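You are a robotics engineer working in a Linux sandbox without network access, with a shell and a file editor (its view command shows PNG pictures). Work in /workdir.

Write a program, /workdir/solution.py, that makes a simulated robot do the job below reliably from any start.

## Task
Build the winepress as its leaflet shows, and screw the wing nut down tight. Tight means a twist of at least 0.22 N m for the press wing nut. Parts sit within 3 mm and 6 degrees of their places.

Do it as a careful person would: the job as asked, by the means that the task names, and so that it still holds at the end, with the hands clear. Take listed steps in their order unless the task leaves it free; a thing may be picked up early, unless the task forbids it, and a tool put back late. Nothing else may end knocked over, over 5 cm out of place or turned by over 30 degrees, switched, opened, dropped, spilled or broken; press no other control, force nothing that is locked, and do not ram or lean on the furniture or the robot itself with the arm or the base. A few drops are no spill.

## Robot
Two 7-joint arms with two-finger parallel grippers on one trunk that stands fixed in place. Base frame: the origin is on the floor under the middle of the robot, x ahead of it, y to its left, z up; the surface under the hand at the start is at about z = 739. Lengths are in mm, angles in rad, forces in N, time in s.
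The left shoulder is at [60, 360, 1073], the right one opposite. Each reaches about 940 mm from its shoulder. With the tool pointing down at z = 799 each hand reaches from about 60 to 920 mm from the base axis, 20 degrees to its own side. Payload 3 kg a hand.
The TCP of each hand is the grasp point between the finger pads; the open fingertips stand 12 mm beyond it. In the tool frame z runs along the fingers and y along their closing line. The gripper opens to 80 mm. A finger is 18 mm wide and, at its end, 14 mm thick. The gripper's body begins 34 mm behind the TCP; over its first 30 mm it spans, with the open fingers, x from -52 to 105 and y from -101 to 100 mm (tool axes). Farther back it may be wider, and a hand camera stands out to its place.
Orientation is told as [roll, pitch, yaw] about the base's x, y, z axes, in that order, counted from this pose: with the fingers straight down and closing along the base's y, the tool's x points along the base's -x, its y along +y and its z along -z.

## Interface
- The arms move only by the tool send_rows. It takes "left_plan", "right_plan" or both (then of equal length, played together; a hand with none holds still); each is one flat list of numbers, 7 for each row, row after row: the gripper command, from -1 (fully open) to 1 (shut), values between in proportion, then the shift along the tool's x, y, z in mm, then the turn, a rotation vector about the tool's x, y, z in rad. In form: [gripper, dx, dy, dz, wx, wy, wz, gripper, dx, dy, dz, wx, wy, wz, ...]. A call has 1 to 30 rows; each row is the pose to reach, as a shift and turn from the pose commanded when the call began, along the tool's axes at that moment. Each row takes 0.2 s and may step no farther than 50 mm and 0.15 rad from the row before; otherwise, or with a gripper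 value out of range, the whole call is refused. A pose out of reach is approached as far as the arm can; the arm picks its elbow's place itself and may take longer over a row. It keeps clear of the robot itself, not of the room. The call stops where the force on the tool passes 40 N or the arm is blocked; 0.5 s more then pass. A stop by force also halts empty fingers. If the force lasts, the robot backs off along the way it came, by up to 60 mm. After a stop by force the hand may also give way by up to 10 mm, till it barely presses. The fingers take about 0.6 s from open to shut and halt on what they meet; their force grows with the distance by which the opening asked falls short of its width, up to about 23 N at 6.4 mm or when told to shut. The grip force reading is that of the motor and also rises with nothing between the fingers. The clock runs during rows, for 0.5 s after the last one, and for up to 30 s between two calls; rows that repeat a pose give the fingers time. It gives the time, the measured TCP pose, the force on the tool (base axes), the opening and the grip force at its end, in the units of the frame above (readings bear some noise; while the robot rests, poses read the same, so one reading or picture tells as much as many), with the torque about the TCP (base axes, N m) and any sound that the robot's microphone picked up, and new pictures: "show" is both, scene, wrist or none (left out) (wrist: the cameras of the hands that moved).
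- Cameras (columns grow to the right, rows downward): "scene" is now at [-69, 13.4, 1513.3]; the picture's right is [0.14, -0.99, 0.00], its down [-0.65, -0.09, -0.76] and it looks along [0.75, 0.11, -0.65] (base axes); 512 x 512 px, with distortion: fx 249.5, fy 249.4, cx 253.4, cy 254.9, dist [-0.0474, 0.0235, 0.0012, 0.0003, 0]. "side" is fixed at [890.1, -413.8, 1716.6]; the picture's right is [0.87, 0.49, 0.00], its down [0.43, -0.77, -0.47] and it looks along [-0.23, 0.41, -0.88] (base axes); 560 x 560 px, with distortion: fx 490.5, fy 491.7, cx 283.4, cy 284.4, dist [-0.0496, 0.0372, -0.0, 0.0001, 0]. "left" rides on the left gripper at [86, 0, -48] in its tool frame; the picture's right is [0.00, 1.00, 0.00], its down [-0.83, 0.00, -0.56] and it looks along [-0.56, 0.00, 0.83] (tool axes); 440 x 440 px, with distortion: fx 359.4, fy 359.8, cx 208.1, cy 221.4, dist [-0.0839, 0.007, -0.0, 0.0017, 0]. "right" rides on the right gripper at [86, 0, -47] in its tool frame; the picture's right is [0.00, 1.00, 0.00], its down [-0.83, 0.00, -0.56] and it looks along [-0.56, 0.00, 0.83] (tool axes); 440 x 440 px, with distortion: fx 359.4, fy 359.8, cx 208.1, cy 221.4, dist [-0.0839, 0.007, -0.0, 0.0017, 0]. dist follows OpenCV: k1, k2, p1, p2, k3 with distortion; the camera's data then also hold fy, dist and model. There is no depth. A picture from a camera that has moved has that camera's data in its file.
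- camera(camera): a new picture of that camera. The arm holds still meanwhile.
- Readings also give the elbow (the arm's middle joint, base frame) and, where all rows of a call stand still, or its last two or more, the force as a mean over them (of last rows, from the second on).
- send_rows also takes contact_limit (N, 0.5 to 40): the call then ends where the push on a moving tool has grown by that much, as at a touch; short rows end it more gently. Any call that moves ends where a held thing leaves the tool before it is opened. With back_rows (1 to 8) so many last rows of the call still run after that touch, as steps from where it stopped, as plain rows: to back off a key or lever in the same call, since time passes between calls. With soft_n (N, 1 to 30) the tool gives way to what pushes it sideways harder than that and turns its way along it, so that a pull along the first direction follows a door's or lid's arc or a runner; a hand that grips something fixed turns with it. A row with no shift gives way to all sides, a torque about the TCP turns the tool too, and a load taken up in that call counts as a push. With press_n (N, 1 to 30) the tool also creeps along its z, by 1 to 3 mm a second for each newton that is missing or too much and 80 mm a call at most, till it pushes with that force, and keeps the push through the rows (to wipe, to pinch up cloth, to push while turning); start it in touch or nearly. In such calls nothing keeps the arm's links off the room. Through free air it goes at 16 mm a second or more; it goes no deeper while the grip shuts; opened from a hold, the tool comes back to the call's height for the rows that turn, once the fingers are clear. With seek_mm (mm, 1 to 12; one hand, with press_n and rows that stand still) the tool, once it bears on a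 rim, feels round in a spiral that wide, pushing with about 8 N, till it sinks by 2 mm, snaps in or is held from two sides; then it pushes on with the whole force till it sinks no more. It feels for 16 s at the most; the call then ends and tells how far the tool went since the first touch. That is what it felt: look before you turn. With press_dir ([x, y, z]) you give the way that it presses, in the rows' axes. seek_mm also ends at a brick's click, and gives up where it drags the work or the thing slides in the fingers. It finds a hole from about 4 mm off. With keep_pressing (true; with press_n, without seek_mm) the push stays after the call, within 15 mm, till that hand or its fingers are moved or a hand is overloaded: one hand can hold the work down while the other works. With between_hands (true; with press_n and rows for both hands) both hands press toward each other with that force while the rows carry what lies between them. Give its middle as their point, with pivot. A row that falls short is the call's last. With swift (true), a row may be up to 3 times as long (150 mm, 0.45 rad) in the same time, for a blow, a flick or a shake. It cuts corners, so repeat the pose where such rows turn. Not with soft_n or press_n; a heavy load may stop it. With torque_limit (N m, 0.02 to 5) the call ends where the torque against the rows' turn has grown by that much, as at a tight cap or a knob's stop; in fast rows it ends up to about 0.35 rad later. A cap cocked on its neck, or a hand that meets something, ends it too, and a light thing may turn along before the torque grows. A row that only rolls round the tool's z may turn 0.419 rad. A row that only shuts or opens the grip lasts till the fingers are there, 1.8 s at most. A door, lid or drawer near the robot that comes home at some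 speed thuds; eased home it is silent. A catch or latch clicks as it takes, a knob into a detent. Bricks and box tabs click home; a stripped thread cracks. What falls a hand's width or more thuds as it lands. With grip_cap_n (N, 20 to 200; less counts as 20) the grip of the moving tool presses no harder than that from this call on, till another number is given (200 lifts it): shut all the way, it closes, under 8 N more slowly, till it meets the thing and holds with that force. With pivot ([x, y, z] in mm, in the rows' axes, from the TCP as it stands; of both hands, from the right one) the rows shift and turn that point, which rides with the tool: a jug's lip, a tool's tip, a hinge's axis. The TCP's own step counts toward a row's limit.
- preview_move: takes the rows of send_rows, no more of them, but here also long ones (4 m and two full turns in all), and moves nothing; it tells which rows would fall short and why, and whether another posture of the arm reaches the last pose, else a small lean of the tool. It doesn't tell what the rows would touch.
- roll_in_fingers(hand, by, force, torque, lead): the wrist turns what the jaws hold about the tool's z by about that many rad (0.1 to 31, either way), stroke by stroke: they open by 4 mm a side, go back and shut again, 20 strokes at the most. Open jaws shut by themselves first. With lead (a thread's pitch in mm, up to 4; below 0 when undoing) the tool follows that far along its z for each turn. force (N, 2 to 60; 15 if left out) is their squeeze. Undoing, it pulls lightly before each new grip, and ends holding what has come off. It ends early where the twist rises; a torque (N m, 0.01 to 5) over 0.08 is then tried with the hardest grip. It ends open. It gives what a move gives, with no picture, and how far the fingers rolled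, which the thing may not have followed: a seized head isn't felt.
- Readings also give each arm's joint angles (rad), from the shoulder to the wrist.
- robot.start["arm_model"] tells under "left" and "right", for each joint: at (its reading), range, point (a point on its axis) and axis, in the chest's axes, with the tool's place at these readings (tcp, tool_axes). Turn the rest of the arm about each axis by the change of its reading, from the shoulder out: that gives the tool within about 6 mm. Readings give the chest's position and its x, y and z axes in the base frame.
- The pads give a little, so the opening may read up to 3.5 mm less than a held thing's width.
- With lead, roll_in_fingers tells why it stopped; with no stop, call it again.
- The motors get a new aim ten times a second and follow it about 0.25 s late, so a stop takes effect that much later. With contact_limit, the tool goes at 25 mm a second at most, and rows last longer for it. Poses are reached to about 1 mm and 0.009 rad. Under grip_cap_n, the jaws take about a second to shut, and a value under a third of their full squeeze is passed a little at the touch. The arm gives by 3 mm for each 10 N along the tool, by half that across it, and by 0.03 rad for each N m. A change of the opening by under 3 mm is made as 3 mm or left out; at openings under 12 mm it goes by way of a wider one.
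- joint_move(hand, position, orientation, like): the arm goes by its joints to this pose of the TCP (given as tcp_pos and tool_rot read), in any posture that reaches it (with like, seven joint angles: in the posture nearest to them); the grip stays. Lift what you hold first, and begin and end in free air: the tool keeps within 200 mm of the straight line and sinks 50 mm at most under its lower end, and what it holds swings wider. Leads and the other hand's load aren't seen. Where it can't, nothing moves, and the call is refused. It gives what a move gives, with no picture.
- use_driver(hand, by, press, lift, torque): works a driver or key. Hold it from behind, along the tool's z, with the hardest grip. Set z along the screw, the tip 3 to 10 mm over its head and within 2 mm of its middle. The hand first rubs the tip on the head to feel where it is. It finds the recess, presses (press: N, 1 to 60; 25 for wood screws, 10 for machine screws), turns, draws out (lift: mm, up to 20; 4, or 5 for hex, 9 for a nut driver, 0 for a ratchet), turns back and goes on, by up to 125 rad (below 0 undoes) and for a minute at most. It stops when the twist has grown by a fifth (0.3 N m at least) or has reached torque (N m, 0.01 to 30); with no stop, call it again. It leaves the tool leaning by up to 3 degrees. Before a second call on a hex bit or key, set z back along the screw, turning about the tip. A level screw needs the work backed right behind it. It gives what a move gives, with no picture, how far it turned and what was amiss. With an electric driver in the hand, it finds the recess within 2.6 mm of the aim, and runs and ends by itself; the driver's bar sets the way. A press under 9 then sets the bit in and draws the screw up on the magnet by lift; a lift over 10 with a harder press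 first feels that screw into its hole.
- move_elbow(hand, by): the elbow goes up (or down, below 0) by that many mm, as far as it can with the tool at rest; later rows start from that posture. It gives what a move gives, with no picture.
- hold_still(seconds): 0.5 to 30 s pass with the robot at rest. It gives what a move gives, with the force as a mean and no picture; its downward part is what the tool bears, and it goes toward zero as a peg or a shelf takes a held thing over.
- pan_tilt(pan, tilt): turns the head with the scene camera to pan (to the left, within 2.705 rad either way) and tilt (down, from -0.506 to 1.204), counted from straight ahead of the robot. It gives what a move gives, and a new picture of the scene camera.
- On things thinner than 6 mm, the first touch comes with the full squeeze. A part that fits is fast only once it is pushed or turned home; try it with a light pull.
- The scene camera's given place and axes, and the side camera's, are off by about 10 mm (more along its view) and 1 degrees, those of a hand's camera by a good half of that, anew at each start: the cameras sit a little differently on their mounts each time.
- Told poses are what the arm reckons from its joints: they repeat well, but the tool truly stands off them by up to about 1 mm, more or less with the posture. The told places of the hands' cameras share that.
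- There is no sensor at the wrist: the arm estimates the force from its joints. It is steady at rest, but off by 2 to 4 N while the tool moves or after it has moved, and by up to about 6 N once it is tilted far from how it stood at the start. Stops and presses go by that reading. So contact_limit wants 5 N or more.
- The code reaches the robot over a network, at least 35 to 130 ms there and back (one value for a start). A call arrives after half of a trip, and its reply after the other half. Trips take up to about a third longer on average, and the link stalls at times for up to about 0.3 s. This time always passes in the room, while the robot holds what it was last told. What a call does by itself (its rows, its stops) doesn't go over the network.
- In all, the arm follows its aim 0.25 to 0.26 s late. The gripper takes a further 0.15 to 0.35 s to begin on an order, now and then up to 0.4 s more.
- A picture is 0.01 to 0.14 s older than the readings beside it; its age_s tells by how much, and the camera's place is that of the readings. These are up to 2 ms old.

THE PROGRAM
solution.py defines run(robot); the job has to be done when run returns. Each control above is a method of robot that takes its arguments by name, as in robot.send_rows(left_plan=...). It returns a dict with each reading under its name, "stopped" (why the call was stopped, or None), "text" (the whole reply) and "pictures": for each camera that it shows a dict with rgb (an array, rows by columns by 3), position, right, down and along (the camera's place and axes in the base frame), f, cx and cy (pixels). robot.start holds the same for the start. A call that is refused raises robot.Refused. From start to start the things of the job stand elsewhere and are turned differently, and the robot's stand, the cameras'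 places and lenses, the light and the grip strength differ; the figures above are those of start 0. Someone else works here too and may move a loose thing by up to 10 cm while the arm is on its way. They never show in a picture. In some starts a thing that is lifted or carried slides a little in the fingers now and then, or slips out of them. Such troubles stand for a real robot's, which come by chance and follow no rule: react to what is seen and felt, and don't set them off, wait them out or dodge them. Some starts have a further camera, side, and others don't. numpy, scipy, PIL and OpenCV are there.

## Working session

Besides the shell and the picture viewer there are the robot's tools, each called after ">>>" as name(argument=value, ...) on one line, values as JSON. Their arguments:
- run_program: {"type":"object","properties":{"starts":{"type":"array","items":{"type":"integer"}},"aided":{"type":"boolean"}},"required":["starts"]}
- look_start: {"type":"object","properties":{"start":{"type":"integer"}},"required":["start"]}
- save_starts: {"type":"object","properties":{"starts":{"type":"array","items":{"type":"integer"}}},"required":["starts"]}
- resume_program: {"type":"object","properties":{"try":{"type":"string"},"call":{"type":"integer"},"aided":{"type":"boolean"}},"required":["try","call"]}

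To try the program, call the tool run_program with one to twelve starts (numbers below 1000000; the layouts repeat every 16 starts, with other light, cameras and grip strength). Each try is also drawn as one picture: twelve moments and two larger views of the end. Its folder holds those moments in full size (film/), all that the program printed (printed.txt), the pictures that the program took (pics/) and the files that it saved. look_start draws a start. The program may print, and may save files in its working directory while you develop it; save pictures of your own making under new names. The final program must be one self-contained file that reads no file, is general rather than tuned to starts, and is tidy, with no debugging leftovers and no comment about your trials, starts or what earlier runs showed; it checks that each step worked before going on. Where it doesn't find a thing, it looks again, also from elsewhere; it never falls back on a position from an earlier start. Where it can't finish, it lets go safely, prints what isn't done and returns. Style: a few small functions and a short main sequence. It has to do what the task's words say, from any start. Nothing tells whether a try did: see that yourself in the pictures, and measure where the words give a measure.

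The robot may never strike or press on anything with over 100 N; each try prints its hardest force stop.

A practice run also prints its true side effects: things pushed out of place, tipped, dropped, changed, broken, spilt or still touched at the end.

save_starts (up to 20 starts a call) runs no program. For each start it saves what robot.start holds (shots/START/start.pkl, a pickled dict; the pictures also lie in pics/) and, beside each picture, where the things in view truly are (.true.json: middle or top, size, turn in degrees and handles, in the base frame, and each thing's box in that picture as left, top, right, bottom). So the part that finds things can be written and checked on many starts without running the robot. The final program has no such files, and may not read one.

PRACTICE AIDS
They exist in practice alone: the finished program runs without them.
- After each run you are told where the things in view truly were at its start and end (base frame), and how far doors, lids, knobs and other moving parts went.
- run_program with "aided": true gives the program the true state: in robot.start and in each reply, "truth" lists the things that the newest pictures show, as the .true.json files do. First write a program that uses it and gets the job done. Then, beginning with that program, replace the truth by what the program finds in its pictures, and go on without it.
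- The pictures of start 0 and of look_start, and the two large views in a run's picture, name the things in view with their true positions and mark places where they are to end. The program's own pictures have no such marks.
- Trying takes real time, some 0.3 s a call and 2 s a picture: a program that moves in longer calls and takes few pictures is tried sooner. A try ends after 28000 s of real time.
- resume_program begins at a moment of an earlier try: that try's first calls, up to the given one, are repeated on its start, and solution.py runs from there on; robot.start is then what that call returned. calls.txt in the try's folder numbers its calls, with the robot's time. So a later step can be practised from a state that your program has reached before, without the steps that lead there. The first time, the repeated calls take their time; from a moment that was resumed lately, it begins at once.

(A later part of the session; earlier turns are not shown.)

```bash
cd /workdir && wc -l src/*.py && cat src/f_job.py
```

```text
  173 src/a_geometry.py
   95 src/b_models.py
  326 src/c_vision.py
  181 src/d_arm.py
  332 src/e_plan.py
  594 src/f_job.py
 1701 total
# ---------------------------------------------------------------------------------------- the job

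# The leaflet's steps: which parts go to which seats, in the frame of the press.
STEPS = [
    (BOARDS, [upright(0.5 * side, 0, FLOOR, -side * pi / 2) for side in (1, -1)]),
    (BLOCKS, [upright(0, 26.1 * side, FLOOR + 29) for side in (1, -1)]),
    (BLOCKS, [upright(26.1 * side, 0, FLOOR + 54, pi / 2) for side in (1, -1)]),
    (STAVES, [upright(yaw=k * pi / 5) @ upright(SOCKET_RADIUS, 0, FLOOR) for k in range(10)]),
    (HOOPS, [upright(0, 0, FLOOR + 66, pi / 2)]),
    (PLATES, [upright(0, 0, FLOOR + 84)]),
    (NUTS, [upright(0, 0, FLOOR + 115.4)]),
]
NUT_DOWN = FLOOR + 105.0
PITCH = 1.75
TIGHT = 0.55  # N m; what is asked for, with room for the error of the arm's estimate


class Bench:
    """The two hands and all that is known to be on the table."""

    def __init__(self, robot):
        self.hands = [Hand(robot, side) for side in SIDES]
        self.things = []
        self.press = None

    def parts(self, kind):
        return [thing for thing in self.things if thing.kind is kind]

    def seats(self, kind):
        return [self.press.pose @ seat for sort, seats in STEPS if sort is kind for seat in seats]

    def on_press(self, part):
        x, y, z = apply(inv(self.press.pose), part.middle)
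        return np.hypot(x, y) < 100 and z > FLOOR

    def room(self, *without):
        return Room([thing for thing in self.things if thing not in without])

    def shapes(self, *without):
        return [(thing.shape, thing.pose) for thing in self.things if thing not in without]

    def other(self, hand):
        return next(other for other in self.hands if other is not hand)

    def way(self, hand, end):
        """The corners of a way over everything to the end, for the hand and what it holds, or None."""
        room, boxes = self.room(hand.load), gripper_boxes(hand.gap)
        if hand.load:
            boxes = np.vstack([boxes, load_box(hand.load.shape, hand.held)])
        return room.route(hand, hand.aim, end, boxes, margin=4) or room.route(hand, hand.aim, end, boxes, margin=0)

    def travel(self, hand, end):
        corners = self.way(hand, end)
        if not corners:
            raise Stuck(f"the {hand.side} hand finds no free way")
        hand.move(corners[0], step=25)
        hand.move(*corners[1:-1])
        hand.move(end, step=25)

    def park(self, hand):
        if apart(hand.aim, hand.rest)[0] > 20:
            self.travel(hand, hand.rest)

    def ready(self, hand):
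        """Gets the other hand out of the way, and this one's arm into a posture with room to move."""
        self.park(self.other(hand))
        if hand.wound:
            self.park(hand)
            hand.unwind()


# ------------------------------------------------------------------------------------ finding things

WORK_AREA = (510, 1060, -520, 620)
SLANTS = (0.45, 0.6, 0.3, 0.75, 0.9, 0.1, -0.1, -0.3)
SURVEY = {"left": [(750, 430), (750, 150)], "right": [(720, -300), (720, -80)]}
ON_TABLE = [2, 2, 0.7, 0.003, 0.003, 0.04]
ANY_WAY = [2, 2, 2, 0.03, 0.03, 0.03]


def rough_press(view):
    """The press as one picture of an uncalibrated camera shows it."""
    pose, _ = Search(PRESS, [view], (540, 900, -120, 320)).candidates(np.eye(4), 1)[0]
    pose, score = fit(PRESS, pose, [view], [4, 4, 6, 0.01, 0.01, 0.03])
    turns = [pose @ upright(yaw=k * pi / 5) for k in range(10)]
    pose = max(turns, key=lambda turn: fit(SPOUT, turn, [view], [0.2] * 3 + [0.001] * 3)[1])
    return upright(*pose[:2, 3], TABLE, yaw_and_lean(pose[:3, :3])[0]), score


def calibrate(hand):
    """Finds the press, and from several views of it how the hand's camera truly sits."""
    for y in (100, 0, 200):
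        hand.move(viewpoint((720, y, FLOOR + TABLE), 380, -0.35 * hand.sign, 0.55))
        press, score = rough_press(hand.look())
        if score > 0.5:
            break
    else:
        raise Trouble("the press was not found")
    middle = apply(press, (0, 0, FLOOR + 15))
    bearing = np.arctan2(*(middle - hand.shoulder)[1::-1])
    belief = Belief([5, 5, 7, 0.012, 0.012, 0.012, 7, 7, 0.7, 0.001, 0.001, 0.03])
    for turn, distance, slant in ((0, 330, 0.45), (1.25, 250, 0.85), (0, 260, 0.6), (-1.25, 250, 0.85), (0, 250, 0.95)):
        pose = viewpoint(middle, distance, bearing + turn, slant)
        if hand.reaches(pose):
            hand.move(pose)
            view = hand.look()
            belief.cov[6:9, 6:9] += 0.1 * np.eye(3)
            belief.update(view, PRESS, lambda x: view.told @ inv(view.told @ nudge(x[:6])) @ press @ nudge(x[6:]))
    hand.mount = nudge(belief.mean[:6])
    return press @ nudge(belief.mean[6:])


def overlap(shape, pose, other, place, depth):
    return other.holds(apply(inv(place) @ pose, shape.cloud), -depth).any()


def find(bench, shape, views, area=WORK_AREA, spread=ON_TABLE):
    """The poses at which the views show this shape on the table, the clearest first."""
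    known, found = bench.shapes(), []
    for pose, merit in Search(shape, views, area, known).candidates(np.eye(4), 7):
        if shape is LEAFLET and pose[0, 0] < 0:
            pose = pose @ upright(yaw=pi)
        pose, score = fit(shape, pose, views, spread, known)
        if merit > 0.35 and score > 0.4:
            found.append((merit * merit * score, raised(pose, TABLE - pose[2, 3])))
    poses = []
    for _, pose in sorted(found, key=lambda entry: -entry[0]):
        if not any(overlap(shape, pose, shape, other, 1.5) for other in poses):
            poses.append(pose)
    return poses


def look_at(bench, spot, turns, distance):
    """Pictures of a spot by the nearer hand, from directions turned off its own, where it gets to."""
    hand = min(bench.hands, key=lambda hand: norm(hand.shoulder[:2] - spot[:2]))
    bench.ready(hand)
    hand.open(80)
    bearing, views = np.arctan2(*(spot - hand.shoulder)[1::-1]), []
    for turn in turns:
        poses = (viewpoint(spot, distance, bearing + turn * hand.sign, slant) for slant in SLANTS)
        pose = next((pose for pose in poses if hand.reaches(pose) and bench.way(hand, pose)), None)
        if pose is not None:
            bench.travel(hand, pose)
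            views.append(hand.look())
    return views


def look_round(bench, spot):
    return look_at(bench, np.array([*spot[:2], TABLE + 30]), (1.2, 0, -1.2, -pi), 310)


def look_all_over(bench):
    spots = (np.array([x, y, TABLE]) for y in (-330, -90, 150, 420) for x in (620, 840))
    return [view for spot in spots for view in look_at(bench, spot, (0.5, -0.5), 420)]


def take_stock(bench, views):
    """Finds everything on the table in the views; tells whether nothing is missing."""
    bench.things = [bench.press]
    for pose in find(bench, FULL_RACK, views)[:2]:
        bench.things += [Thing(RACK, pose)] + [Thing(STAVE, pose @ slot, STAVES) for slot in SLOTS]
    leaflets = find(bench, LEAFLET, views, (780, *WORK_AREA[1:]), [2, 25, 0.5, 0.002, 0.03, 0.02])
    bench.things += [Thing(LEAFLET, pose) for pose in leaflets[:1]]
    for kind in (HOOPS, BOARDS, BLOCKS, PLATES, NUTS):
        poses = find(bench, kind.shape, views)[:len(bench.seats(kind))]
        bench.things += [Thing(kind.shape, pose, kind) for pose in poses]
    return bool(leaflets) and all(len(bench.parts(kind)) == len(bench.seats(kind)) for kind, _ in STEPS)


def survey(bench):
    """Calibrates both hands and finds everything on the table."""
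    views, presses = [], []
    for hand in bench.hands:
        for x, y in SURVEY[hand.side]:
            hand.move(viewpoint((x, y, TABLE), 470, 0, 0.3))
            views.append(hand.look())
        hand.table_tint = np.median(views[-2].tint, axis=(0, 1))
        presses.append(calibrate(hand))
        hand.move(hand.rest)
    bench.press = Thing(PRESS, presses[0])
    if not take_stock(bench, views):
        take_stock(bench, views + look_all_over(bench))


def can_lie(shape, pose, others):
    """Whether a shape at this pose lies on the table or on something, and in nothing."""
    borne = apply(pose, shape.cloud)[:, 2].min() < TABLE + 6 or any(overlap(shape, pose, *o, -5) for o in others)
    return borne and not any(overlap(shape, pose, *other, 3) for other in others)


def hunt(bench, part, views, area):
    """The pose in which the views show the part best, and how well they do."""
    known, shape = bench.shapes(part), part.shape
    poses = Hunt(shape, views, area, known).candidates([(0, 0, 1), *part.kind.ups])
    fits = [fit(shape, pose, views, ANY_WAY, known) for pose in poses]
    fits = [(pose, score) for pose, score in fits if can_lie(shape, pose, known)]
    return max(fits, key=lambda entry: entry[1], default=(part.pose, 0))


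def hunt_round(bench, part, spot):
    """Looks for the part round a spot; returns the views if they show it."""
    views = look_round(bench, spot)
    pose, score = hunt(bench, part, views, np.repeat(spot[:2], 2) + [-190, 190, -190, 190])
    if score < part.shape.clear + 0.12:
        return None
    same_both_ways = part.kind is HOOPS
    part.pose = pose @ nudge([0, 0, HOOP.bounds[1, 2], pi, 0, 0]) if same_both_ways and pose[2, 2] < 0 else pose
    return views


def relocate(bench, part):
    """Finds a part that is no longer where it was: round that place first, then all over the table."""
    spot = part.middle
    part.pose = raised(part.pose, -500)
    if not hunt_round(bench, part, spot):
        pose, _ = hunt(bench, part, look_all_over(bench), WORK_AREA)
        if not hunt_round(bench, part, apply(pose, part.shape.bounds.mean(0))):
            raise Trouble(f"the {part.kind.name} was not found again")


# ------------------------------------------------------------------------------------ handling parts

IN_HAND = [1.8, 1.2, 1.5, 0.01, 0.04, 0.012]
AT_REST = [1.5, 1.5, 2, 0.02, 0.02, 0.02]
PRESS_DRIFT = [1.5, 1.5, 0.7, 0.002, 0.002, 0.005]


def seen_shift(bench, view):
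    """How the press, and all with it, stands off its known pose for this hand's present posture."""
    pose, _ = fit(PRESS, bench.press.pose, [view], PRESS_DRIFT, bench.shapes(bench.press))
    return pose @ inv(bench.press.pose)


def take(bench, move):
    """Looks at the part from close by and grips it; returns that view."""
    hand, part, grip = move.hand, move.part, move.grip
    bench.ready(hand)
    hand.open(grip.opening)
    bench.travel(hand, drawn_back(part.pose @ grip.pose, LOOK_HEIGHT))
    view = hand.look()
    pose, score = fit(part.shape, part.pose, [view], ON_TABLE, bench.shapes(part))
    if score < part.shape.clear:
        raise Lost(part)
    part.pose = pose
    part.used.append(grip)
    hand.settle(drawn_back(pose @ grip.pose, 28))
    close_on(hand, part, grip)
    return view


def close_on(hand, part, grip):
    """Goes down over the part and shuts the fingers on it."""
    target = part.pose @ grip.pose
    if hand.lower(drawn_back(target, 2)) and apart(hand.pose, target)[0] > 4:
        raise Lost(part)
    hand.settle(target)
    hand.shut(part)
    if not -3.6 < hand.gap - grip.width < 2:
        raise Lost(part)


def let_go(hand):
    hand.open(hand.gap + 7 if hand.load else hand.opening)
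    hand.move(drawn_back(hand.aim, 20), step=8)
    hand.move(drawn_back(hand.aim, LOOK_HEIGHT - 20), step=20)


def refit_load(bench, hand, view):
    """Measures how the part sits in the fingers, in which it may have sunk or swung."""
    part, fits = hand.load, []
    for swings in ((0,), (-0.12, 0.12, -0.25, 0.25, -0.4, 0.4)):
        for swing, sag in product(swings, (0, 3, 6, 9, -3)):
            guess = raised(view.tool @ nudge([0, 0, 0, 0, swing, 0]) @ hand.held, -sag)
            pose, score = fit(part.shape, guess, [view], IN_HAND, bench.shapes(part), view.tool)
            distance, angle = apart(pose, view.tool @ hand.held)
            fits.append((score - 0.01 * min(6, distance) - 0.3 * angle, pose))
        score, pose = max(fits, key=lambda entry: entry[0])
        if score > part.shape.clear + 0.16:
            break
    if score > part.shape.clear:
        hand.held = inv(view.tool) @ pose


def line_up(bench, move, hover):
    """Brings the held part down to its hover; returns the move with its goal as seen from there, or None
    if the part has swung so far that the hand has no room at the goal."""
    hand, seen = move.hand, move
    from_above = hand.look()
    for _ in range(3):
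        hand.move(seen.goal @ hover @ inv(hand.held), step=10, turn=0.06)
        view = hand.look()
        if move.to_seat:
            seen = move._replace(goal=seen_shift(bench, view) @ move.goal)
        view.twin = from_above.image
        refit_load(bench, hand, view)
        swung = apart(hand.held, inv(move.grip.pose))[1] > 0.06
        if swung and bench.room(move.part).hazard(hand, move.release @ inv(hand.held), hand.gap + 6) == np.inf:
            return None
        distance, angle = apart(view.tool @ hand.held, seen.goal @ hover)
        if distance < 2 and angle < 0.03:
            break
    return seen


def set_in(move, feel):
    """Lowers the lined-up part; tells whether it went all the way."""
    hand, kind = move.hand, move.part.kind
    if move.to_seat:
        hand.settle(raised(move.goal, kind.entry + 2.5) @ inv(hand.held))
    beyond = 4 if not move.to_seat else 0 if kind.slide else 1

    def short():
        return (hand.pose @ hand.held - move.release)[2, 3] > (2.5 if move.to_seat else 8)

    hand.lower(raised(move.release, -beyond) @ inv(hand.held))
    if feel and short():
        hand.feel_in()
    return not short()


def put(bench, move):
    """Carries the part to its goal and lets go of it there; tells whether that worked."""
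    hand, part = move.hand, move.part
    hover = upright(*part.kind.hover) if move.to_seat else frame(15 * move.goal[2, :3])
    bench.travel(hand, raised(move.goal @ hover, 25) @ inv(hand.held))
    for attempt in range(3 if move.to_seat else 1):
        seen = line_up(bench, move, hover)
        if not seen:
            break
        if set_in(seen, feel=attempt > 0):
            let_go(hand)
            part.pose = move.goal
            return True
        hand.move(raised(hand.aim, 25 + (seen.goal @ hover - part.pose)[2, 3]), step=8)
    return False


def set_aside(bench, hand):
    """Sets the held part down somewhere on the table, upright if it can be."""
    part, grip = hand.load, Grip(inv(hand.held), hand.gap)
    places = free_places(bench, part, part.kind.ups)
    costs = grip_costs(bench, part, places, [grip], taking=False)[:, bench.hands.index(hand), 0]
    costs += [5 * (place[2, 2] < 0.99) + 0.1 * apart(place, part.pose)[1] for place in places]
    for index in np.argsort(costs)[:3]:
        if costs[index] < np.inf and put(bench, Move(hand, part, grip, places[index])):
            return
    raise Trouble(f"there is no place to set the {part.kind.name} down")


def hand_over(bench, move):
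    """Holds the part out to the other hand, which takes it; returns the hand that has it after that."""
    giver, taker, part, grip = move.hand, bench.other(move.hand), move.part, move.next_grip
    bench.travel(giver, move.goal @ inv(giver.held))
    taker.open(grip.opening)
    taker.move(*(backed(part.pose @ grip.pose, by) for by in (180, LOOK_HEIGHT)))
    fingers = gripper_shape(move.grip.width), giver.pose
    pose, score = fit(part.shape, part.pose, [taker.look()], [3, 3, 3, 0.05, 0.05, 0.05], [fingers])
    if score > part.shape.clear:
        part.pose = pose
        taker.settle(backed(pose @ grip.pose, 28))
        if not taker.lower(pose @ grip.pose) or apart(taker.pose, pose @ grip.pose)[0] < 4:
            taker.shut(part)
    leaver = giver if taker.load else taker
    leaver.open(leaver.gap + 10)
    leaver.move(backed(leaver.aim, 30), step=8)
    leaver.move(backed(leaver.aim, 150), leaver.rest)
    return bench.other(leaver)


def drag(move):
    """Draws the held part over the table to its goal; returns the hand."""
    x, y, _ = (move.goal - move.part.pose)[:3, 3]
    move.hand.move(upright(x, y) @ move.hand.aim, step=8)
    let_go(move.hand)
    return move.hand


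def carry(bench, move):
    """Lifts the held part and sets it down, at its goal if that works; returns the hand that did so."""
    move.hand.move(raised(move.hand.aim, 20), step=7)
    hand = hand_over(bench, move) if move.next_grip else move.hand
    if move.next_grip or not put(bench, move):
        set_aside(bench, hand)
    return hand


def inspect(bench, hand, part):
    """Measures where a part stands after it was let go; returns the press's shift in that view."""
    view = hand.look()
    shift = seen_shift(bench, view) if bench.on_press(part) else np.eye(4)
    pose, score = fit(part.shape, shift @ part.pose, [view], AT_REST, bench.shapes(part))
    if score < part.shape.clear:
        raise Lost(part)
    part.pose = inv(shift) @ pose
    return shift


def nearest_turn(part, seat):
    """The seat, turned as the part that lies in it is."""
    return min((seat @ upright(yaw=turn) for turn in part.kind.turns), key=lambda goal: apart(part.pose, goal)[1])


def sits(part, seat, slack=None):
    """Whether the part is in the seat."""
    middle = frame(part.shape.bounds.mean(0))
    distance, angle = apart(part.pose @ middle, nearest_turn(part, seat) @ middle)
    if part.kind.turns is ROUND:
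        angle = norm(yaw_and_lean(part.pose[:3, :3])[1])
    return distance < slack and angle < 0.3 if slack else distance < part.kind.slack and angle < 0.07


def true_up(bench, hoop, seat):
    """Shifts the hoop, which is round the staves already, by a lug to its very place."""
    costs = grip_costs(bench, hoop, [hoop.pose], LUG_GRIPS, taking=True)[0] + [*map(hoop.cost, LUG_GRIPS)]
    if costs.min() == np.inf:
        raise Trouble("the hoop is askew and out of reach")
    hand, grip = np.unravel_index(costs.argmin(), costs.shape)
    move = Move(bench.hands[hand], hoop, LUG_GRIPS[grip], nearest_turn(hoop, seat), True)
    view = take(bench, move)
    move.hand.lower(seen_shift(bench, view) @ move.goal @ move.grip.pose, force=12)
    let_go(move.hand)
    hoop.pose = move.goal
    inspect(bench, move.hand, hoop)


def advance(bench, loose, empty):
    """Brings one of the loose parts to an empty seat, or nearer to it; those that fell come first."""
    if loose[0].kind is HOOPS and sits(loose[0], empty[0], slack=8):
        true_up(bench, loose[0], empty[0])
        return
    groups = [[part] for part in loose if part.fallen or bench.on_press(part)] + [loose]
    move = next(filter(None, (plan(bench, group, empty) for group in groups)), None)
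    if not move:
        raise Trouble(f"no way was found to take the {loose[0].kind.name} to its place")
    take(bench, move)
    hand = drag(move) if move.grip.use == "drag" else carry(bench, move)
    inspect(bench, hand, move.part)


def empty_hands(bench):
    """Sets down what a hand still holds, and draws the fingers out of the work."""
    for hand in bench.hands:
        if hand.load:
            part = hand.load
            set_aside(bench, hand)
            inspect(bench, hand, part)
        elif hand.aim[2, 3] < TABLE + 230:
            let_go(hand)


def recover(bench, part):
    """Lets go of whatever is left in the fingers and finds the lost part."""
    for hand in bench.hands:
        if apart(hand.aim, hand.rest)[0] > 20:
            let_go(hand)
    relocate(bench, part)


def try_to(action, bench, *arguments):
    """Does the action and returns its result; if it goes wrong, gets ready for another try."""
    try:
        try:
            return action(bench, *arguments)
        except Stuck:
            empty_hands(bench)
    except Lost as lost:
        recover(bench, lost.part)
    return None


def empty_seats(bench, kind, seats):
    seats = [bench.press.pose @ seat for seat in seats]
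    return [seat for seat in seats if not any(sits(part, seat) for part in bench.parts(kind))]


def fill(bench, kind, seats):
    """Does one step of the leaflet."""
    for _ in range(2 * len(seats) + 10):
        empty = empty_seats(bench, kind, seats)
        loose = [part for part in bench.parts(kind) if not any(sits(part, seat) for seat in bench.seats(kind))]
        if not empty:
            return
        if not loose:
            raise Trouble(f"a {kind.name} is missing")
        try_to(advance, bench, loose, empty)
    raise Trouble(f"not every {kind.name} is in its place")


def still_built(bench, steps):
    """Looks round the press for parts that have been knocked since; tells whether the steps still hold."""
    views = look_round(bench, bench.press.middle)
    for view in views:
        view.told = inv(seen_shift(bench, view)) @ view.told
    for part in [thing for thing in bench.things if thing.kind and bench.on_press(thing)]:
        shape, others = part.shape, bench.shapes(part)
        if sum(len(view.visible(shape, part.pose, others)) for view in views) > 0.6 * len(shape.points):
            pose, score = fit(shape, part.pose, views, AT_REST, others)
            if score < shape.clear:
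                relocate(bench, part)
            elif norm(Thing(shape, pose).middle - part.middle) > 4.5 or apart(pose, part.pose)[1] > 0.1:
                part.pose = pose
    return not any(empty_seats(bench, *step) for step in steps)


def build(bench, steps):
    """Does what is left of these steps, and sees that they all hold."""
    for _ in range(3):
        for step in steps:
            fill(bench, *step)
        if try_to(still_built, bench, steps):
            return
    raise Trouble("its parts do not stay in their places")


def stroke_start(bench, hand, nut):
    """The nut's pose on the spindle's axis, named by the wing that leaves the wrist half a turn."""
    yaw = yaw_and_lean(nut.pose[:3, :3])[0]
    poses = [upright(*bench.press.pose[:2, 3], nut.pose[2, 3], yaw + turn) for turn in (0, pi)]
    return min(poses, key=lambda pose: abs(hand.wrist_turn(pose @ NUT_GRIPS[0].pose) - 1.35))


def half_turn(hand, slowly):
    """Turns the held nut down by half a turn; tells whether it is tight. Once the twist rises, the
    hand goes on in short steps, in which the pads may slip round the hub till they meet the wings."""
    start = raised(hand.aim, -0.5)
    angles = np.linspace(0, hand.wrist_turn(start) + 1.7, 91 if slowly else 31)
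    if not hand.play([start @ nudge([0, 0, PITCH * a / (2 * pi), 0, 0, a]) for a in angles[1:]], torque_limit=0.45):
        return False
    twists = [0.0] * 3
    for _ in range(28):
        hand.play([hand.aim @ upright(yaw=0.04)] * 2)
        twists.append(hand.read("torque")[2])
        if np.mean(twists[-4:]) > TIGHT:
            return True
    return False


def turn_nut(bench, nut):
    """Turns the nut, which is on the spindle, stroke by stroke; tells whether it got tight."""
    grip = NUT_GRIPS[0]
    hand = max(bench.hands, key=lambda hand: hand.spare_reach(nut.pose @ grip.pose))
    bench.ready(hand)
    bench.travel(hand, raised(stroke_start(bench, hand, nut) @ grip.pose, LOOK_HEIGHT))
    shift = inspect(bench, hand, nut)
    for _ in range(24):
        nut.pose = stroke_start(bench, hand, nut)
        height, nut.pose = nut.pose[2, 3] - bench.press.pose[2, 3] - NUT_DOWN, shift @ nut.pose
        hand.open(grip.opening)
        hand.move(raised(nut.pose @ grip.pose, 30))
        close_on(hand, nut, grip)
        tight = half_turn(hand, slowly=height < 2)
        let_go(hand)
        nut.pose = inv(shift) @ nut.pose
        if tight:
            return height < 3
        shift = inspect(bench, hand, nut)
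    return False


def screw_down(bench):
    """Sets the nut on the spindle and screws it down tight."""
    for _, nut in product(range(3), bench.parts(NUTS)):
        if norm((nut.pose - bench.press.pose)[:2, 3]) > 5:
            fill(bench, *STEPS[-1])
        if try_to(turn_nut, bench, nut):
            return
    raise Trouble("the wing nut is not screwed down tight")


def withdraw(bench):
    """Leaves nothing in the fingers and takes both hands away."""
    with suppress(Trouble):
        empty_hands(bench)
    for hand in bench.hands:
        with suppress(Trouble):
            if hand.load:
                hand.lower(raised(hand.aim, TABLE + 15 - hand.aim[2, 3]))
                let_go(hand)
            bench.park(hand)


def run(robot):
    bench = Bench(robot)
    try:
        survey(bench)
        for count in (3, 4, 6):
            build(bench, STEPS[:count])
        screw_down(bench)
        if not still_built(bench, STEPS[:-1]):
            raise Trouble("a part has come out of its place")
        print("The winepress is built and its wing nut is tight.")
    except Trouble as trouble:
        print(f"The winepress is not finished: {trouble}.")
    withdraw(bench)
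```

```bash
cd /workdir && cat src/e_plan.py
```

```text
# --------------------------------------------------------------------------------------- planning

LOOK_HEIGHT = 55.0
MEETING_PLACE = (620, 0, 1000)


class Grip(NamedTuple):
    """A way to hold a part: the tool's pose in the part's frame and the width between the pads. It
    serves to "fit" the part in, only to "carry" it about, or only to "drag" it over the table."""
    pose: np.ndarray
    width: float
    cost: float = 0.0
    use: str = "carry"

    @property
    def opening(self):
        """How wide the fingers are on their way to the part."""
        return self.width + (8 if self.use == "drag" else 14)


def pinches(centre, yaw, width, tilts, offset=0.0, cost=0.0, use="fit"):
    """Grips from both sides that close across the yaw, with the fingertips down to the centre's
    height. Offset and tilt both go away from the camera's side."""
    poses = [frame((offset, 0, 11.5 * np.cos(t) + 9 * abs(np.sin(t))), spin([0, t, 0]) @ DOWN) for t in tilts]
    return [Grip(upright(*centre, yaw + side) @ pose, width, cost + abs(tilt) - 0.2 * tilt, use)
            for side in (0, pi) for pose, tilt in zip(poses, tilts)]


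def swivels(centres, turn, width):
    """Grips from all round the closing line, which the turn takes from the part's y axis."""
    return [Grip(frame(centre, spin(turn) @ spin([0, angle, 0])) @ upright(z=-back, yaw=side), width, 1 + back / 20)
            for centre in centres for angle in np.arange(36) * pi / 18 for side in (0, pi) for back in (3, 8)]


def resting(shape, up):
    """The pose of a shape that rests on level ground with this direction upward."""
    axes = Rotation.align_vectors([[0, 0, 1]], [up])[0].as_matrix()
    low, high = np.sort(np.vstack(shape.corners) @ axes.T, axis=0)[[0, -1]]
    return frame([*-(low + high)[:2] / 2, -low[2]], axes)


class Kind(NamedTuple):
    """A sort of part. It looks the same after each of its turns. It comes in over its seat at hover,
    begins to engage entry mm above the seat, is let go slide mm above it, and sits if it is then seen
    within slack mm. When it has fallen over it is righted with the further grips, by way of the
    poses in which one of the ups points upward."""
    name: str
    shape: Shape
    grips: list
    turns: tuple = (0, pi)
    hover: tuple = (0, 0, 16)
    entry: float = 5.0
    slide: float = 0.0
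    slack: float = 2.5
    further_grips: list = []
    ups: tuple = ()


ROUND = tuple(np.arange(12) * pi / 6)
TILTS = (0, 0.2, -0.2, 0.35, -0.35, 0.5, -0.5)
BOARD_GRIPS = [*pinches((0, 25.65, 20.5), 0, 20.1, (0.3, 0.4, 0.55), offset=26),
               *pinches((0, 25.65, 20.5), 0, 20.1, TILTS, cost=0.5)]
BOARD_SWIVELS = swivels([(0, 29.5, 7)], (0, 0, 0), 54)
BLOCK_GRIPS = [*pinches((0, 0, 8), 0, 20.2, (0.3, 0.4, 0.55), offset=26),
               *pinches((0, 0, 8), 0, 20.2, TILTS, cost=0.5),
               *pinches((0, 0, 26), pi / 2, 30, TILTS, cost=2, use="drag"),
               *pinches((39.9, 0, 26), pi / 2, 5, TILTS, cost=4, use="drag"),
               *pinches((-39.9, 0, 26), pi / 2, 5, TILTS, cost=4, use="drag")]
BLOCK_SWIVELS = [*swivels([(-28, 0, 13), (0, 0, 15), (28, 0, 13)], (0, 0, 0), 20.2),
                 *swivels([(-10, 0, 15), (10, 0, 15)], (pi / 2, 0, 0), 30)]
STAVE_GRIPS = [*pinches((0, 0, 80), pi / 2, 10, (0, 0.15, -0.15, 0.3, -0.3)),
               *pinches((0, 0, 70), 0, 34, TILTS, cost=0.6)]
STAVE_SWIVELS = [*swivels([(0, 0, z) for z in (12, 45, 78)], (0, 0, 0), 34),
                 *swivels([(0, 0, z) for z in (12, 42, 83)], (0, 0, pi / 2), 10)]
HOOP_GRIPS = [grip for x in (-91.5, 91.5) for grip in pinches((x, 0, 8), pi / 2, 29, TILTS)]
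LUG_GRIPS = pinches((0, 0, 4), 0, 12, TILTS, offset=-94)
PLATE_GRIPS = [*chain(*(pinches((0, 0, 10.5), yaw, 34, TILTS) for yaw in ROUND[:6])),
               *chain(*(pinches((0, 0, 10.5), k * pi / 18, 34, (0.5, 0.62, 0.75, 0.88), offset=4) for k in range(18)))]
NUT_GRIPS = pinches((0, 0, 4.5), 0, 30, TILTS)
NUT_SWIVELS = [*swivels([(-32, 0, 14), (32, 0, 14)], (0, 0, 0), 12.2),
               *swivels([(-32, 0, 14), (32, 0, 14)], (pi / 2, 0, 0), 15.8)]

BOARDS = Kind("board", BOARD, BOARD_GRIPS, turns=(0,), hover=(0, 7, 27), entry=18,
              further_grips=BOARD_SWIVELS, ups=((0, 0, -1),))
BLOCKS = Kind("block", BLOCK, BLOCK_GRIPS, further_grips=BLOCK_SWIVELS,
              ups=((1, 0, 0), (-1, 0, 0), (0, 1, 0), (0, -1, 0), (0, 0, -1)))
STAVES = Kind("stave", STAVE, STAVE_GRIPS, hover=(0, 0, 27), entry=18, slide=7.5, slack=4.5,
              further_grips=STAVE_SWIVELS, ups=((1, 0, 0.095), (-1, 0, 0.095)))
HOOPS = Kind("hoop", HOOP, HOOP_GRIPS, hover=(0, 0, 42), entry=32, slide=25.5, slack=1.6)
PLATES = Kind("plate", PLATE, PLATE_GRIPS, turns=ROUND, hover=(0, 0, 50), entry=41)
NUTS = Kind("wing nut", NUT, NUT_GRIPS, turns=ROUND, hover=(0, 0, 19), entry=9.5, slack=4,
            further_grips=NUT_SWIVELS, ups=((0, 0, -1), *product((-0.22, 0.22), (-1, 1), (0,))))


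class Thing:
    """Something on the table; a part has a kind."""

    def __init__(self, shape, pose, kind=None):
        self.shape, self.pose, self.kind = shape, pose, kind
        self.used = []  # the grips by which it has been taken

    def cost(self, grip):
        """A grip's cost, which grows once it has been needed twice and so seems not to serve."""
        return grip.cost + 1.5 * max(0, sum(used is grip for used in self.used) - 1)

    @property
    def middle(self):
        return apply(self.pose, self.shape.bounds.mean(0))

    @property
    def fallen(self):
        return self.pose[2, 2] < 0.99


class Move(NamedTuple):
    """A hand takes a part to a goal: a seat, a place on the table, or a place in the air, where the
    other hand takes it over by the next grip."""
    hand: Hand
    part: Thing
    grip: Grip
    goal: np.ndarray
    to_seat: bool = False
    next_grip: Grip = None

    @property
    def release(self):
        """The part's pose when it is let go."""
        return raised(self.goal, self.part.kind.slide * self.to_seat)


def gripper_boxes(gap):
    return np.array(finger_boxes(gap) + [np.add(b, (-2, 2) * 3) for b in BODY_BOXES])


@cache
def gripper_shape(gap):
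    return Shape("grey", [box(*sides) for sides in gripper_boxes(gap)], pitch=4)


def load_box(shape, held):
    """The box round a held part, in the tool frame."""
    corners = apply(held, np.vstack(shape.corners))
    return np.array([corners.min(0), corners.max(0)]).T.ravel()


def drawn_back(pose, by):
    """The tool's pose moved upward, but square to the line on which the fingers close."""
    way = [0, 0, 1] - pose[2, 1] * pose[:3, 1]
    return frame(by * way / norm(way)) @ pose


def backed(pose, by):
    """The tool's pose moved back along its fingers."""
    return pose @ upright(z=-by)


class Room:
    """The things that a hand has to keep clear of."""

    def __init__(self, things):
        self.cloud = np.vstack([apply(thing.pose, thing.shape.cloud) for thing in things]).astype(np.float32)

    def clearance(self, pose, boxes, floor=TABLE):
        """How near the boxes, which ride on the pose, come to anything, up to 25 mm."""
        middles, halves = (boxes[:, 1::2] + boxes[:, ::2]) / 2, (boxes[:, 1::2] - boxes[:, ::2]) / 2
        lowest = (apply(pose, middles)[:, 2] - halves @ abs(pose[2, :3])).min()
        if lowest < floor:
            return 0.0
        near = apply(inv(pose), self.cloud[self.cloud[:, 2] > lowest - 25])
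        near = near[((near > boxes[:, ::2].min(0) - 25) & (near < boxes[:, 1::2].max(0) + 25)).all(1)]
        gaps = [np.square(np.maximum(abs(near - middle) - half, 0)).sum(1).min(initial=625)
                for middle, half in zip(middles, halves)]
        return min(np.sqrt(min(gaps)), lowest - floor)

    def hazard(self, hand, pose, gap):
        """The cost of going down to a pose with the fingers so wide; infinite if it can't be done."""
        lean = np.arccos(np.clip(-pose[2, 2], -1, 1))
        if lean > 0.95 or not (hand.reaches(pose) and hand.reaches(drawn_back(pose, LOOK_HEIGHT))):
            return np.inf
        least, boxes = 25.0, gripper_boxes(gap)
        for height in (0, 12, 25, 45, 70, 100):
            least = min(least, self.clearance(drawn_back(pose, height), boxes))
            if least < 0.5:
                return np.inf
        wrist_room = min(norm(self.cloud - point, axis=1).min() for point in hand.housing(pose))
        if wrist_room < 66:
            return np.inf
        stretch = 30 - hand.spare_reach(drawn_back(pose, LOOK_HEIGHT))
        excess = [3 - least, 100 - wrist_room, stretch, abs(hand.wrist_turn(pose)) - 2.7, lean - 0.55]
        return np.maximum(excess, 0) @ [0.3, 0.03, 0.02, 2, 2]

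    def route(self, hand, start, end, boxes, margin):
        """The corners of the lowest free way up, across and down, or None. Where the arm can't go as
        high as that at full stretch, the way across bends in toward the shoulder."""
        ups = [[pose] + [raised(pose, by) for by in range(12, 360, 12) if hand.spare_reach(raised(pose, by)) > margin]
               for pose in (start, end)]
        for bend, height in product((0, 60, 150), min(start[2, 3], end[2, 3]) + np.arange(0, 360, 12)):
            up, over = (min(poses, key=lambda pose: abs(pose[2, 3] - height)) for poses in ups)
            way = hand.between(up, over, 15, 0.12)
            corners = [up, over]
            if bend:
                middle = way[len(way) // 2]
                inward = (hand.shoulder - middle[:3, 3]) * [1, 1, 0]
                corners.insert(1, raised(frame(bend * inward / norm(inward)) @ middle, max(0, height - middle[2, 3])))
                way = hand.between(up, corners[1], 15, 0.12) + hand.between(corners[1], over, 15, 0.12)
            if (all(hand.spare_reach(pose) > margin / 2 for pose in way)
                    and all(self.clearance(pose, boxes, TABLE + 30) > 6 + margin for pose in [up, *way[::-1]])):
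                return [*corners, end]
        return None

    def allows(self, move):
        """Whether there is a free way for the move: through the air, or straight over the table."""
        hand, part, grip = move.hand, move.part, move.grip
        start, end, boxes = part.pose @ grip.pose, move.release @ grip.pose, gripper_boxes(grip.width)
        if grip.use != "drag":
            return self.route(hand, start, end, np.vstack([boxes, load_box(part.shape, inv(grip.pose))]), margin=8)
        outline = part.shape.bounds.T.reshape(1, 6)
        gaps = [min(self.clearance(pose, boxes), self.clearance(pose @ inv(grip.pose), outline, -np.inf))
                for pose in [start, *hand.between(start, end, 8, 1)]]
        return min(gaps[2:]) > 0.8 * min(gaps[0], 5)


def grip_costs(bench, part, poses, grips, taking):
    """For each pose of the part, each hand and each grip, the cost of taking or leaving it there."""
    others = [thing for thing in bench.things if thing is not part]
    rooms = (Room([*others, Thing(part.shape, pose)]) for pose in poses)
    return np.array([[[room.hazard(hand, pose @ grip.pose, grip.opening if taking else grip.width + 6)
                       for grip in grips] for hand in bench.hands] for pose, room in zip(poses, rooms)])


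def seat_costs(bench, part, goals, grips):
    """For each goal in the press, each hand and each grip, the cost of setting the part in. The goals
    are left to the hand that is nearer to them."""
    costs = grip_costs(bench, part, [raised(goal, part.kind.slide) for goal in goals], grips, taking=False)
    distances = np.array([[norm(goal[:2, 3] - hand.shoulder[:2]) for hand in bench.hands] for goal in goals])
    bias = np.maximum(0, 0.9 + 0.004 * (distances - distances[:, ::-1]))
    return costs + bias[..., None] + [0 if grip.use == "fit" else np.inf for grip in grips]


def best_move(bench, part, grips, goals, costs, to_seat, limit=99.0):
    """The cheapest move of the part for which there is a free way, given the costs at its goals."""
    turns = np.array([apart(part.pose, goal)[1] for goal in goals])[:, None, None]
    costs = costs + grip_costs(bench, part, [part.pose], grips, taking=True) + [*map(part.cost, grips)]
    costs += turns * [1e5 if grip.use == "drag" else 0.05 for grip in grips]
    room = bench.room(part)
    for goal, hand, grip in zip(*np.unravel_index(np.argsort(costs, axis=None)[:25], costs.shape)):
        if costs[goal, hand, grip] > limit:
            break
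        move = Move(bench.hands[hand], part, grips[grip], goals[goal], to_seat)
        if room.allows(move):
            return move
    return None


def free_places(bench, part, ups):
    """Poses in which the part could wait on the table: at the few spots with the most room, and
    a short way from where it stands."""
    taken = KDTree(bench.room(part).cloud[:, :2])
    spots = np.array(list(product(range(590, 860, 20), range(-380, 520, 20))))
    merits, chosen = np.minimum(taken.query(spots)[0], 150) - 0.1 * norm(spots - (650, 100), axis=1), []
    for spot in spots[np.argsort(-merits)]:
        if len(chosen) < 5 and all(norm(spot - other) > 130 for other in chosen):
            chosen.append(spot)
    rests = [resting(part.shape, up) for up in [(0, 0, 1), *ups]]
    places = [upright(*spot, TABLE, yaw) @ rest for spot in chosen for rest in rests for yaw in np.arange(8) * pi / 4]
    if abs(part.pose[2, 3] - TABLE) < 3 and not part.fallen:
        nearby = (frame(shift) @ part.pose for shift in lathe((0, 80), (0, 140), angles=ROUND))
        places += [place for place in nearby if norm(spots - place[:2, 3], axis=1).min() < 15]
    return [place for place in places if taken.query(apply(place, part.shape.points[::5])[:, :2])[0].min() > 15]


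def detour(bench, part, goals):
    """The first move of the cheapest chain of moves by way of the table to one of the goals, or None."""
    grips = part.kind.grips + (part.kind.further_grips if part.fallen else [])
    places = free_places(bench, part, part.kind.ups if part.fallen else ())
    if not places:
        return None
    waits = grip_costs(bench, part, places, grips, taking=True)
    moves = waits + [grip.cost + 2 for grip in grips]
    onward = (moves + seat_costs(bench, part, goals, grips).min(0)).min((1, 2))
    for _ in range(3):
        onward = np.minimum(onward, (moves + (waits + onward[:, None, None]).min(0)).min((1, 2)))
    return best_move(bench, part, grips, places, waits + onward[:, None, None], to_seat=False)


def can_meet(first, second):
    """Whether two grippers can come to these grips on one part, and leave them, without touching."""
    for still, moving in ((first, second), (second, first)):
        room = Room([Thing(gripper_shape(still.width), still.pose)])
        boxes = gripper_boxes(moving.opening)
        if any(room.clearance(backed(moving.pose, by), boxes, -np.inf) < 3 for by in (0, 20, 40, 70)):
            return False
    return True


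def meeting_poses(giver, first, second):
    """Poses of a part in the air at which two grips on it point down and in from either side."""
    a, b = first.pose[:3, 2], second.pose[:3, 2]
    axes = Rotation.align_vectors([(0, 0, -1), (0, -giver.sign, 0)], [a + b, a - b])[0].as_matrix()
    return [frame(MEETING_PLACE, spin([0, 0, yaw]) @ spin([0, -0.2, 0]) @ axes) for yaw in (0, 0.4, -0.4)]


def turn_over(bench, part):
    """A move by which the part gets to the other hand, held so that it can be stood up, or None."""
    firsts, seconds = part.kind.further_grips, [grip for grip in part.kind.grips if grip.use == "fit"]
    costs = grip_costs(bench, part, [part.pose], firsts, taking=True)[0] + [*map(part.cost, firsts)]
    spreads = np.array([[np.arccos(np.clip(a.pose[:3, 2] @ b.pose[:3, 2], -1, 1)) for b in seconds] for a in firsts])
    costs = costs[..., None] + [grip.cost for grip in seconds] + np.where(abs(spreads - 2) < 0.8, spreads, np.inf)
    for hand, i, j in zip(*np.unravel_index(np.argsort(costs, axis=None), costs.shape)):
        if costs[hand, i, j] == np.inf:
            break
        giver, first, second = bench.hands[hand], firsts[i], seconds[j]
        for pose in meeting_poses(giver, first, second):
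            turns = giver.wrist_turn(pose @ first.pose), bench.other(giver).wrist_turn(pose @ second.pose)
            if np.abs(turns).max() < 2.5 and can_meet(first, second):
                return Move(giver, part, first, pose, next_grip=second)
    return None


def plan(bench, parts, seats):
    """The next move: a part straight to a seat, the farthest part first, or else a way round."""
    kind = parts[0].kind
    goals = [seat @ upright(yaw=turn) for seat in seats for turn in kind.turns]
    parts = sorted(parts, key=lambda part: -min(norm(part.pose[:2, 3] - h.shoulder[:2]) for h in bench.hands))
    costs = seat_costs(bench, parts[0], goals, kind.grips)
    moves = chain((best_move(bench, part, kind.grips, goals, costs, to_seat=True, limit=3.5) for part in parts),
                  (detour(bench, part, goals) for part in parts[::-1]),
                  (best_move(bench, part, kind.grips, goals, costs, to_seat=True) for part in parts),
                  (turn_over(bench, part) for part in parts if part.fallen and kind.further_grips))
    return next(filter(None, moves), None)
```

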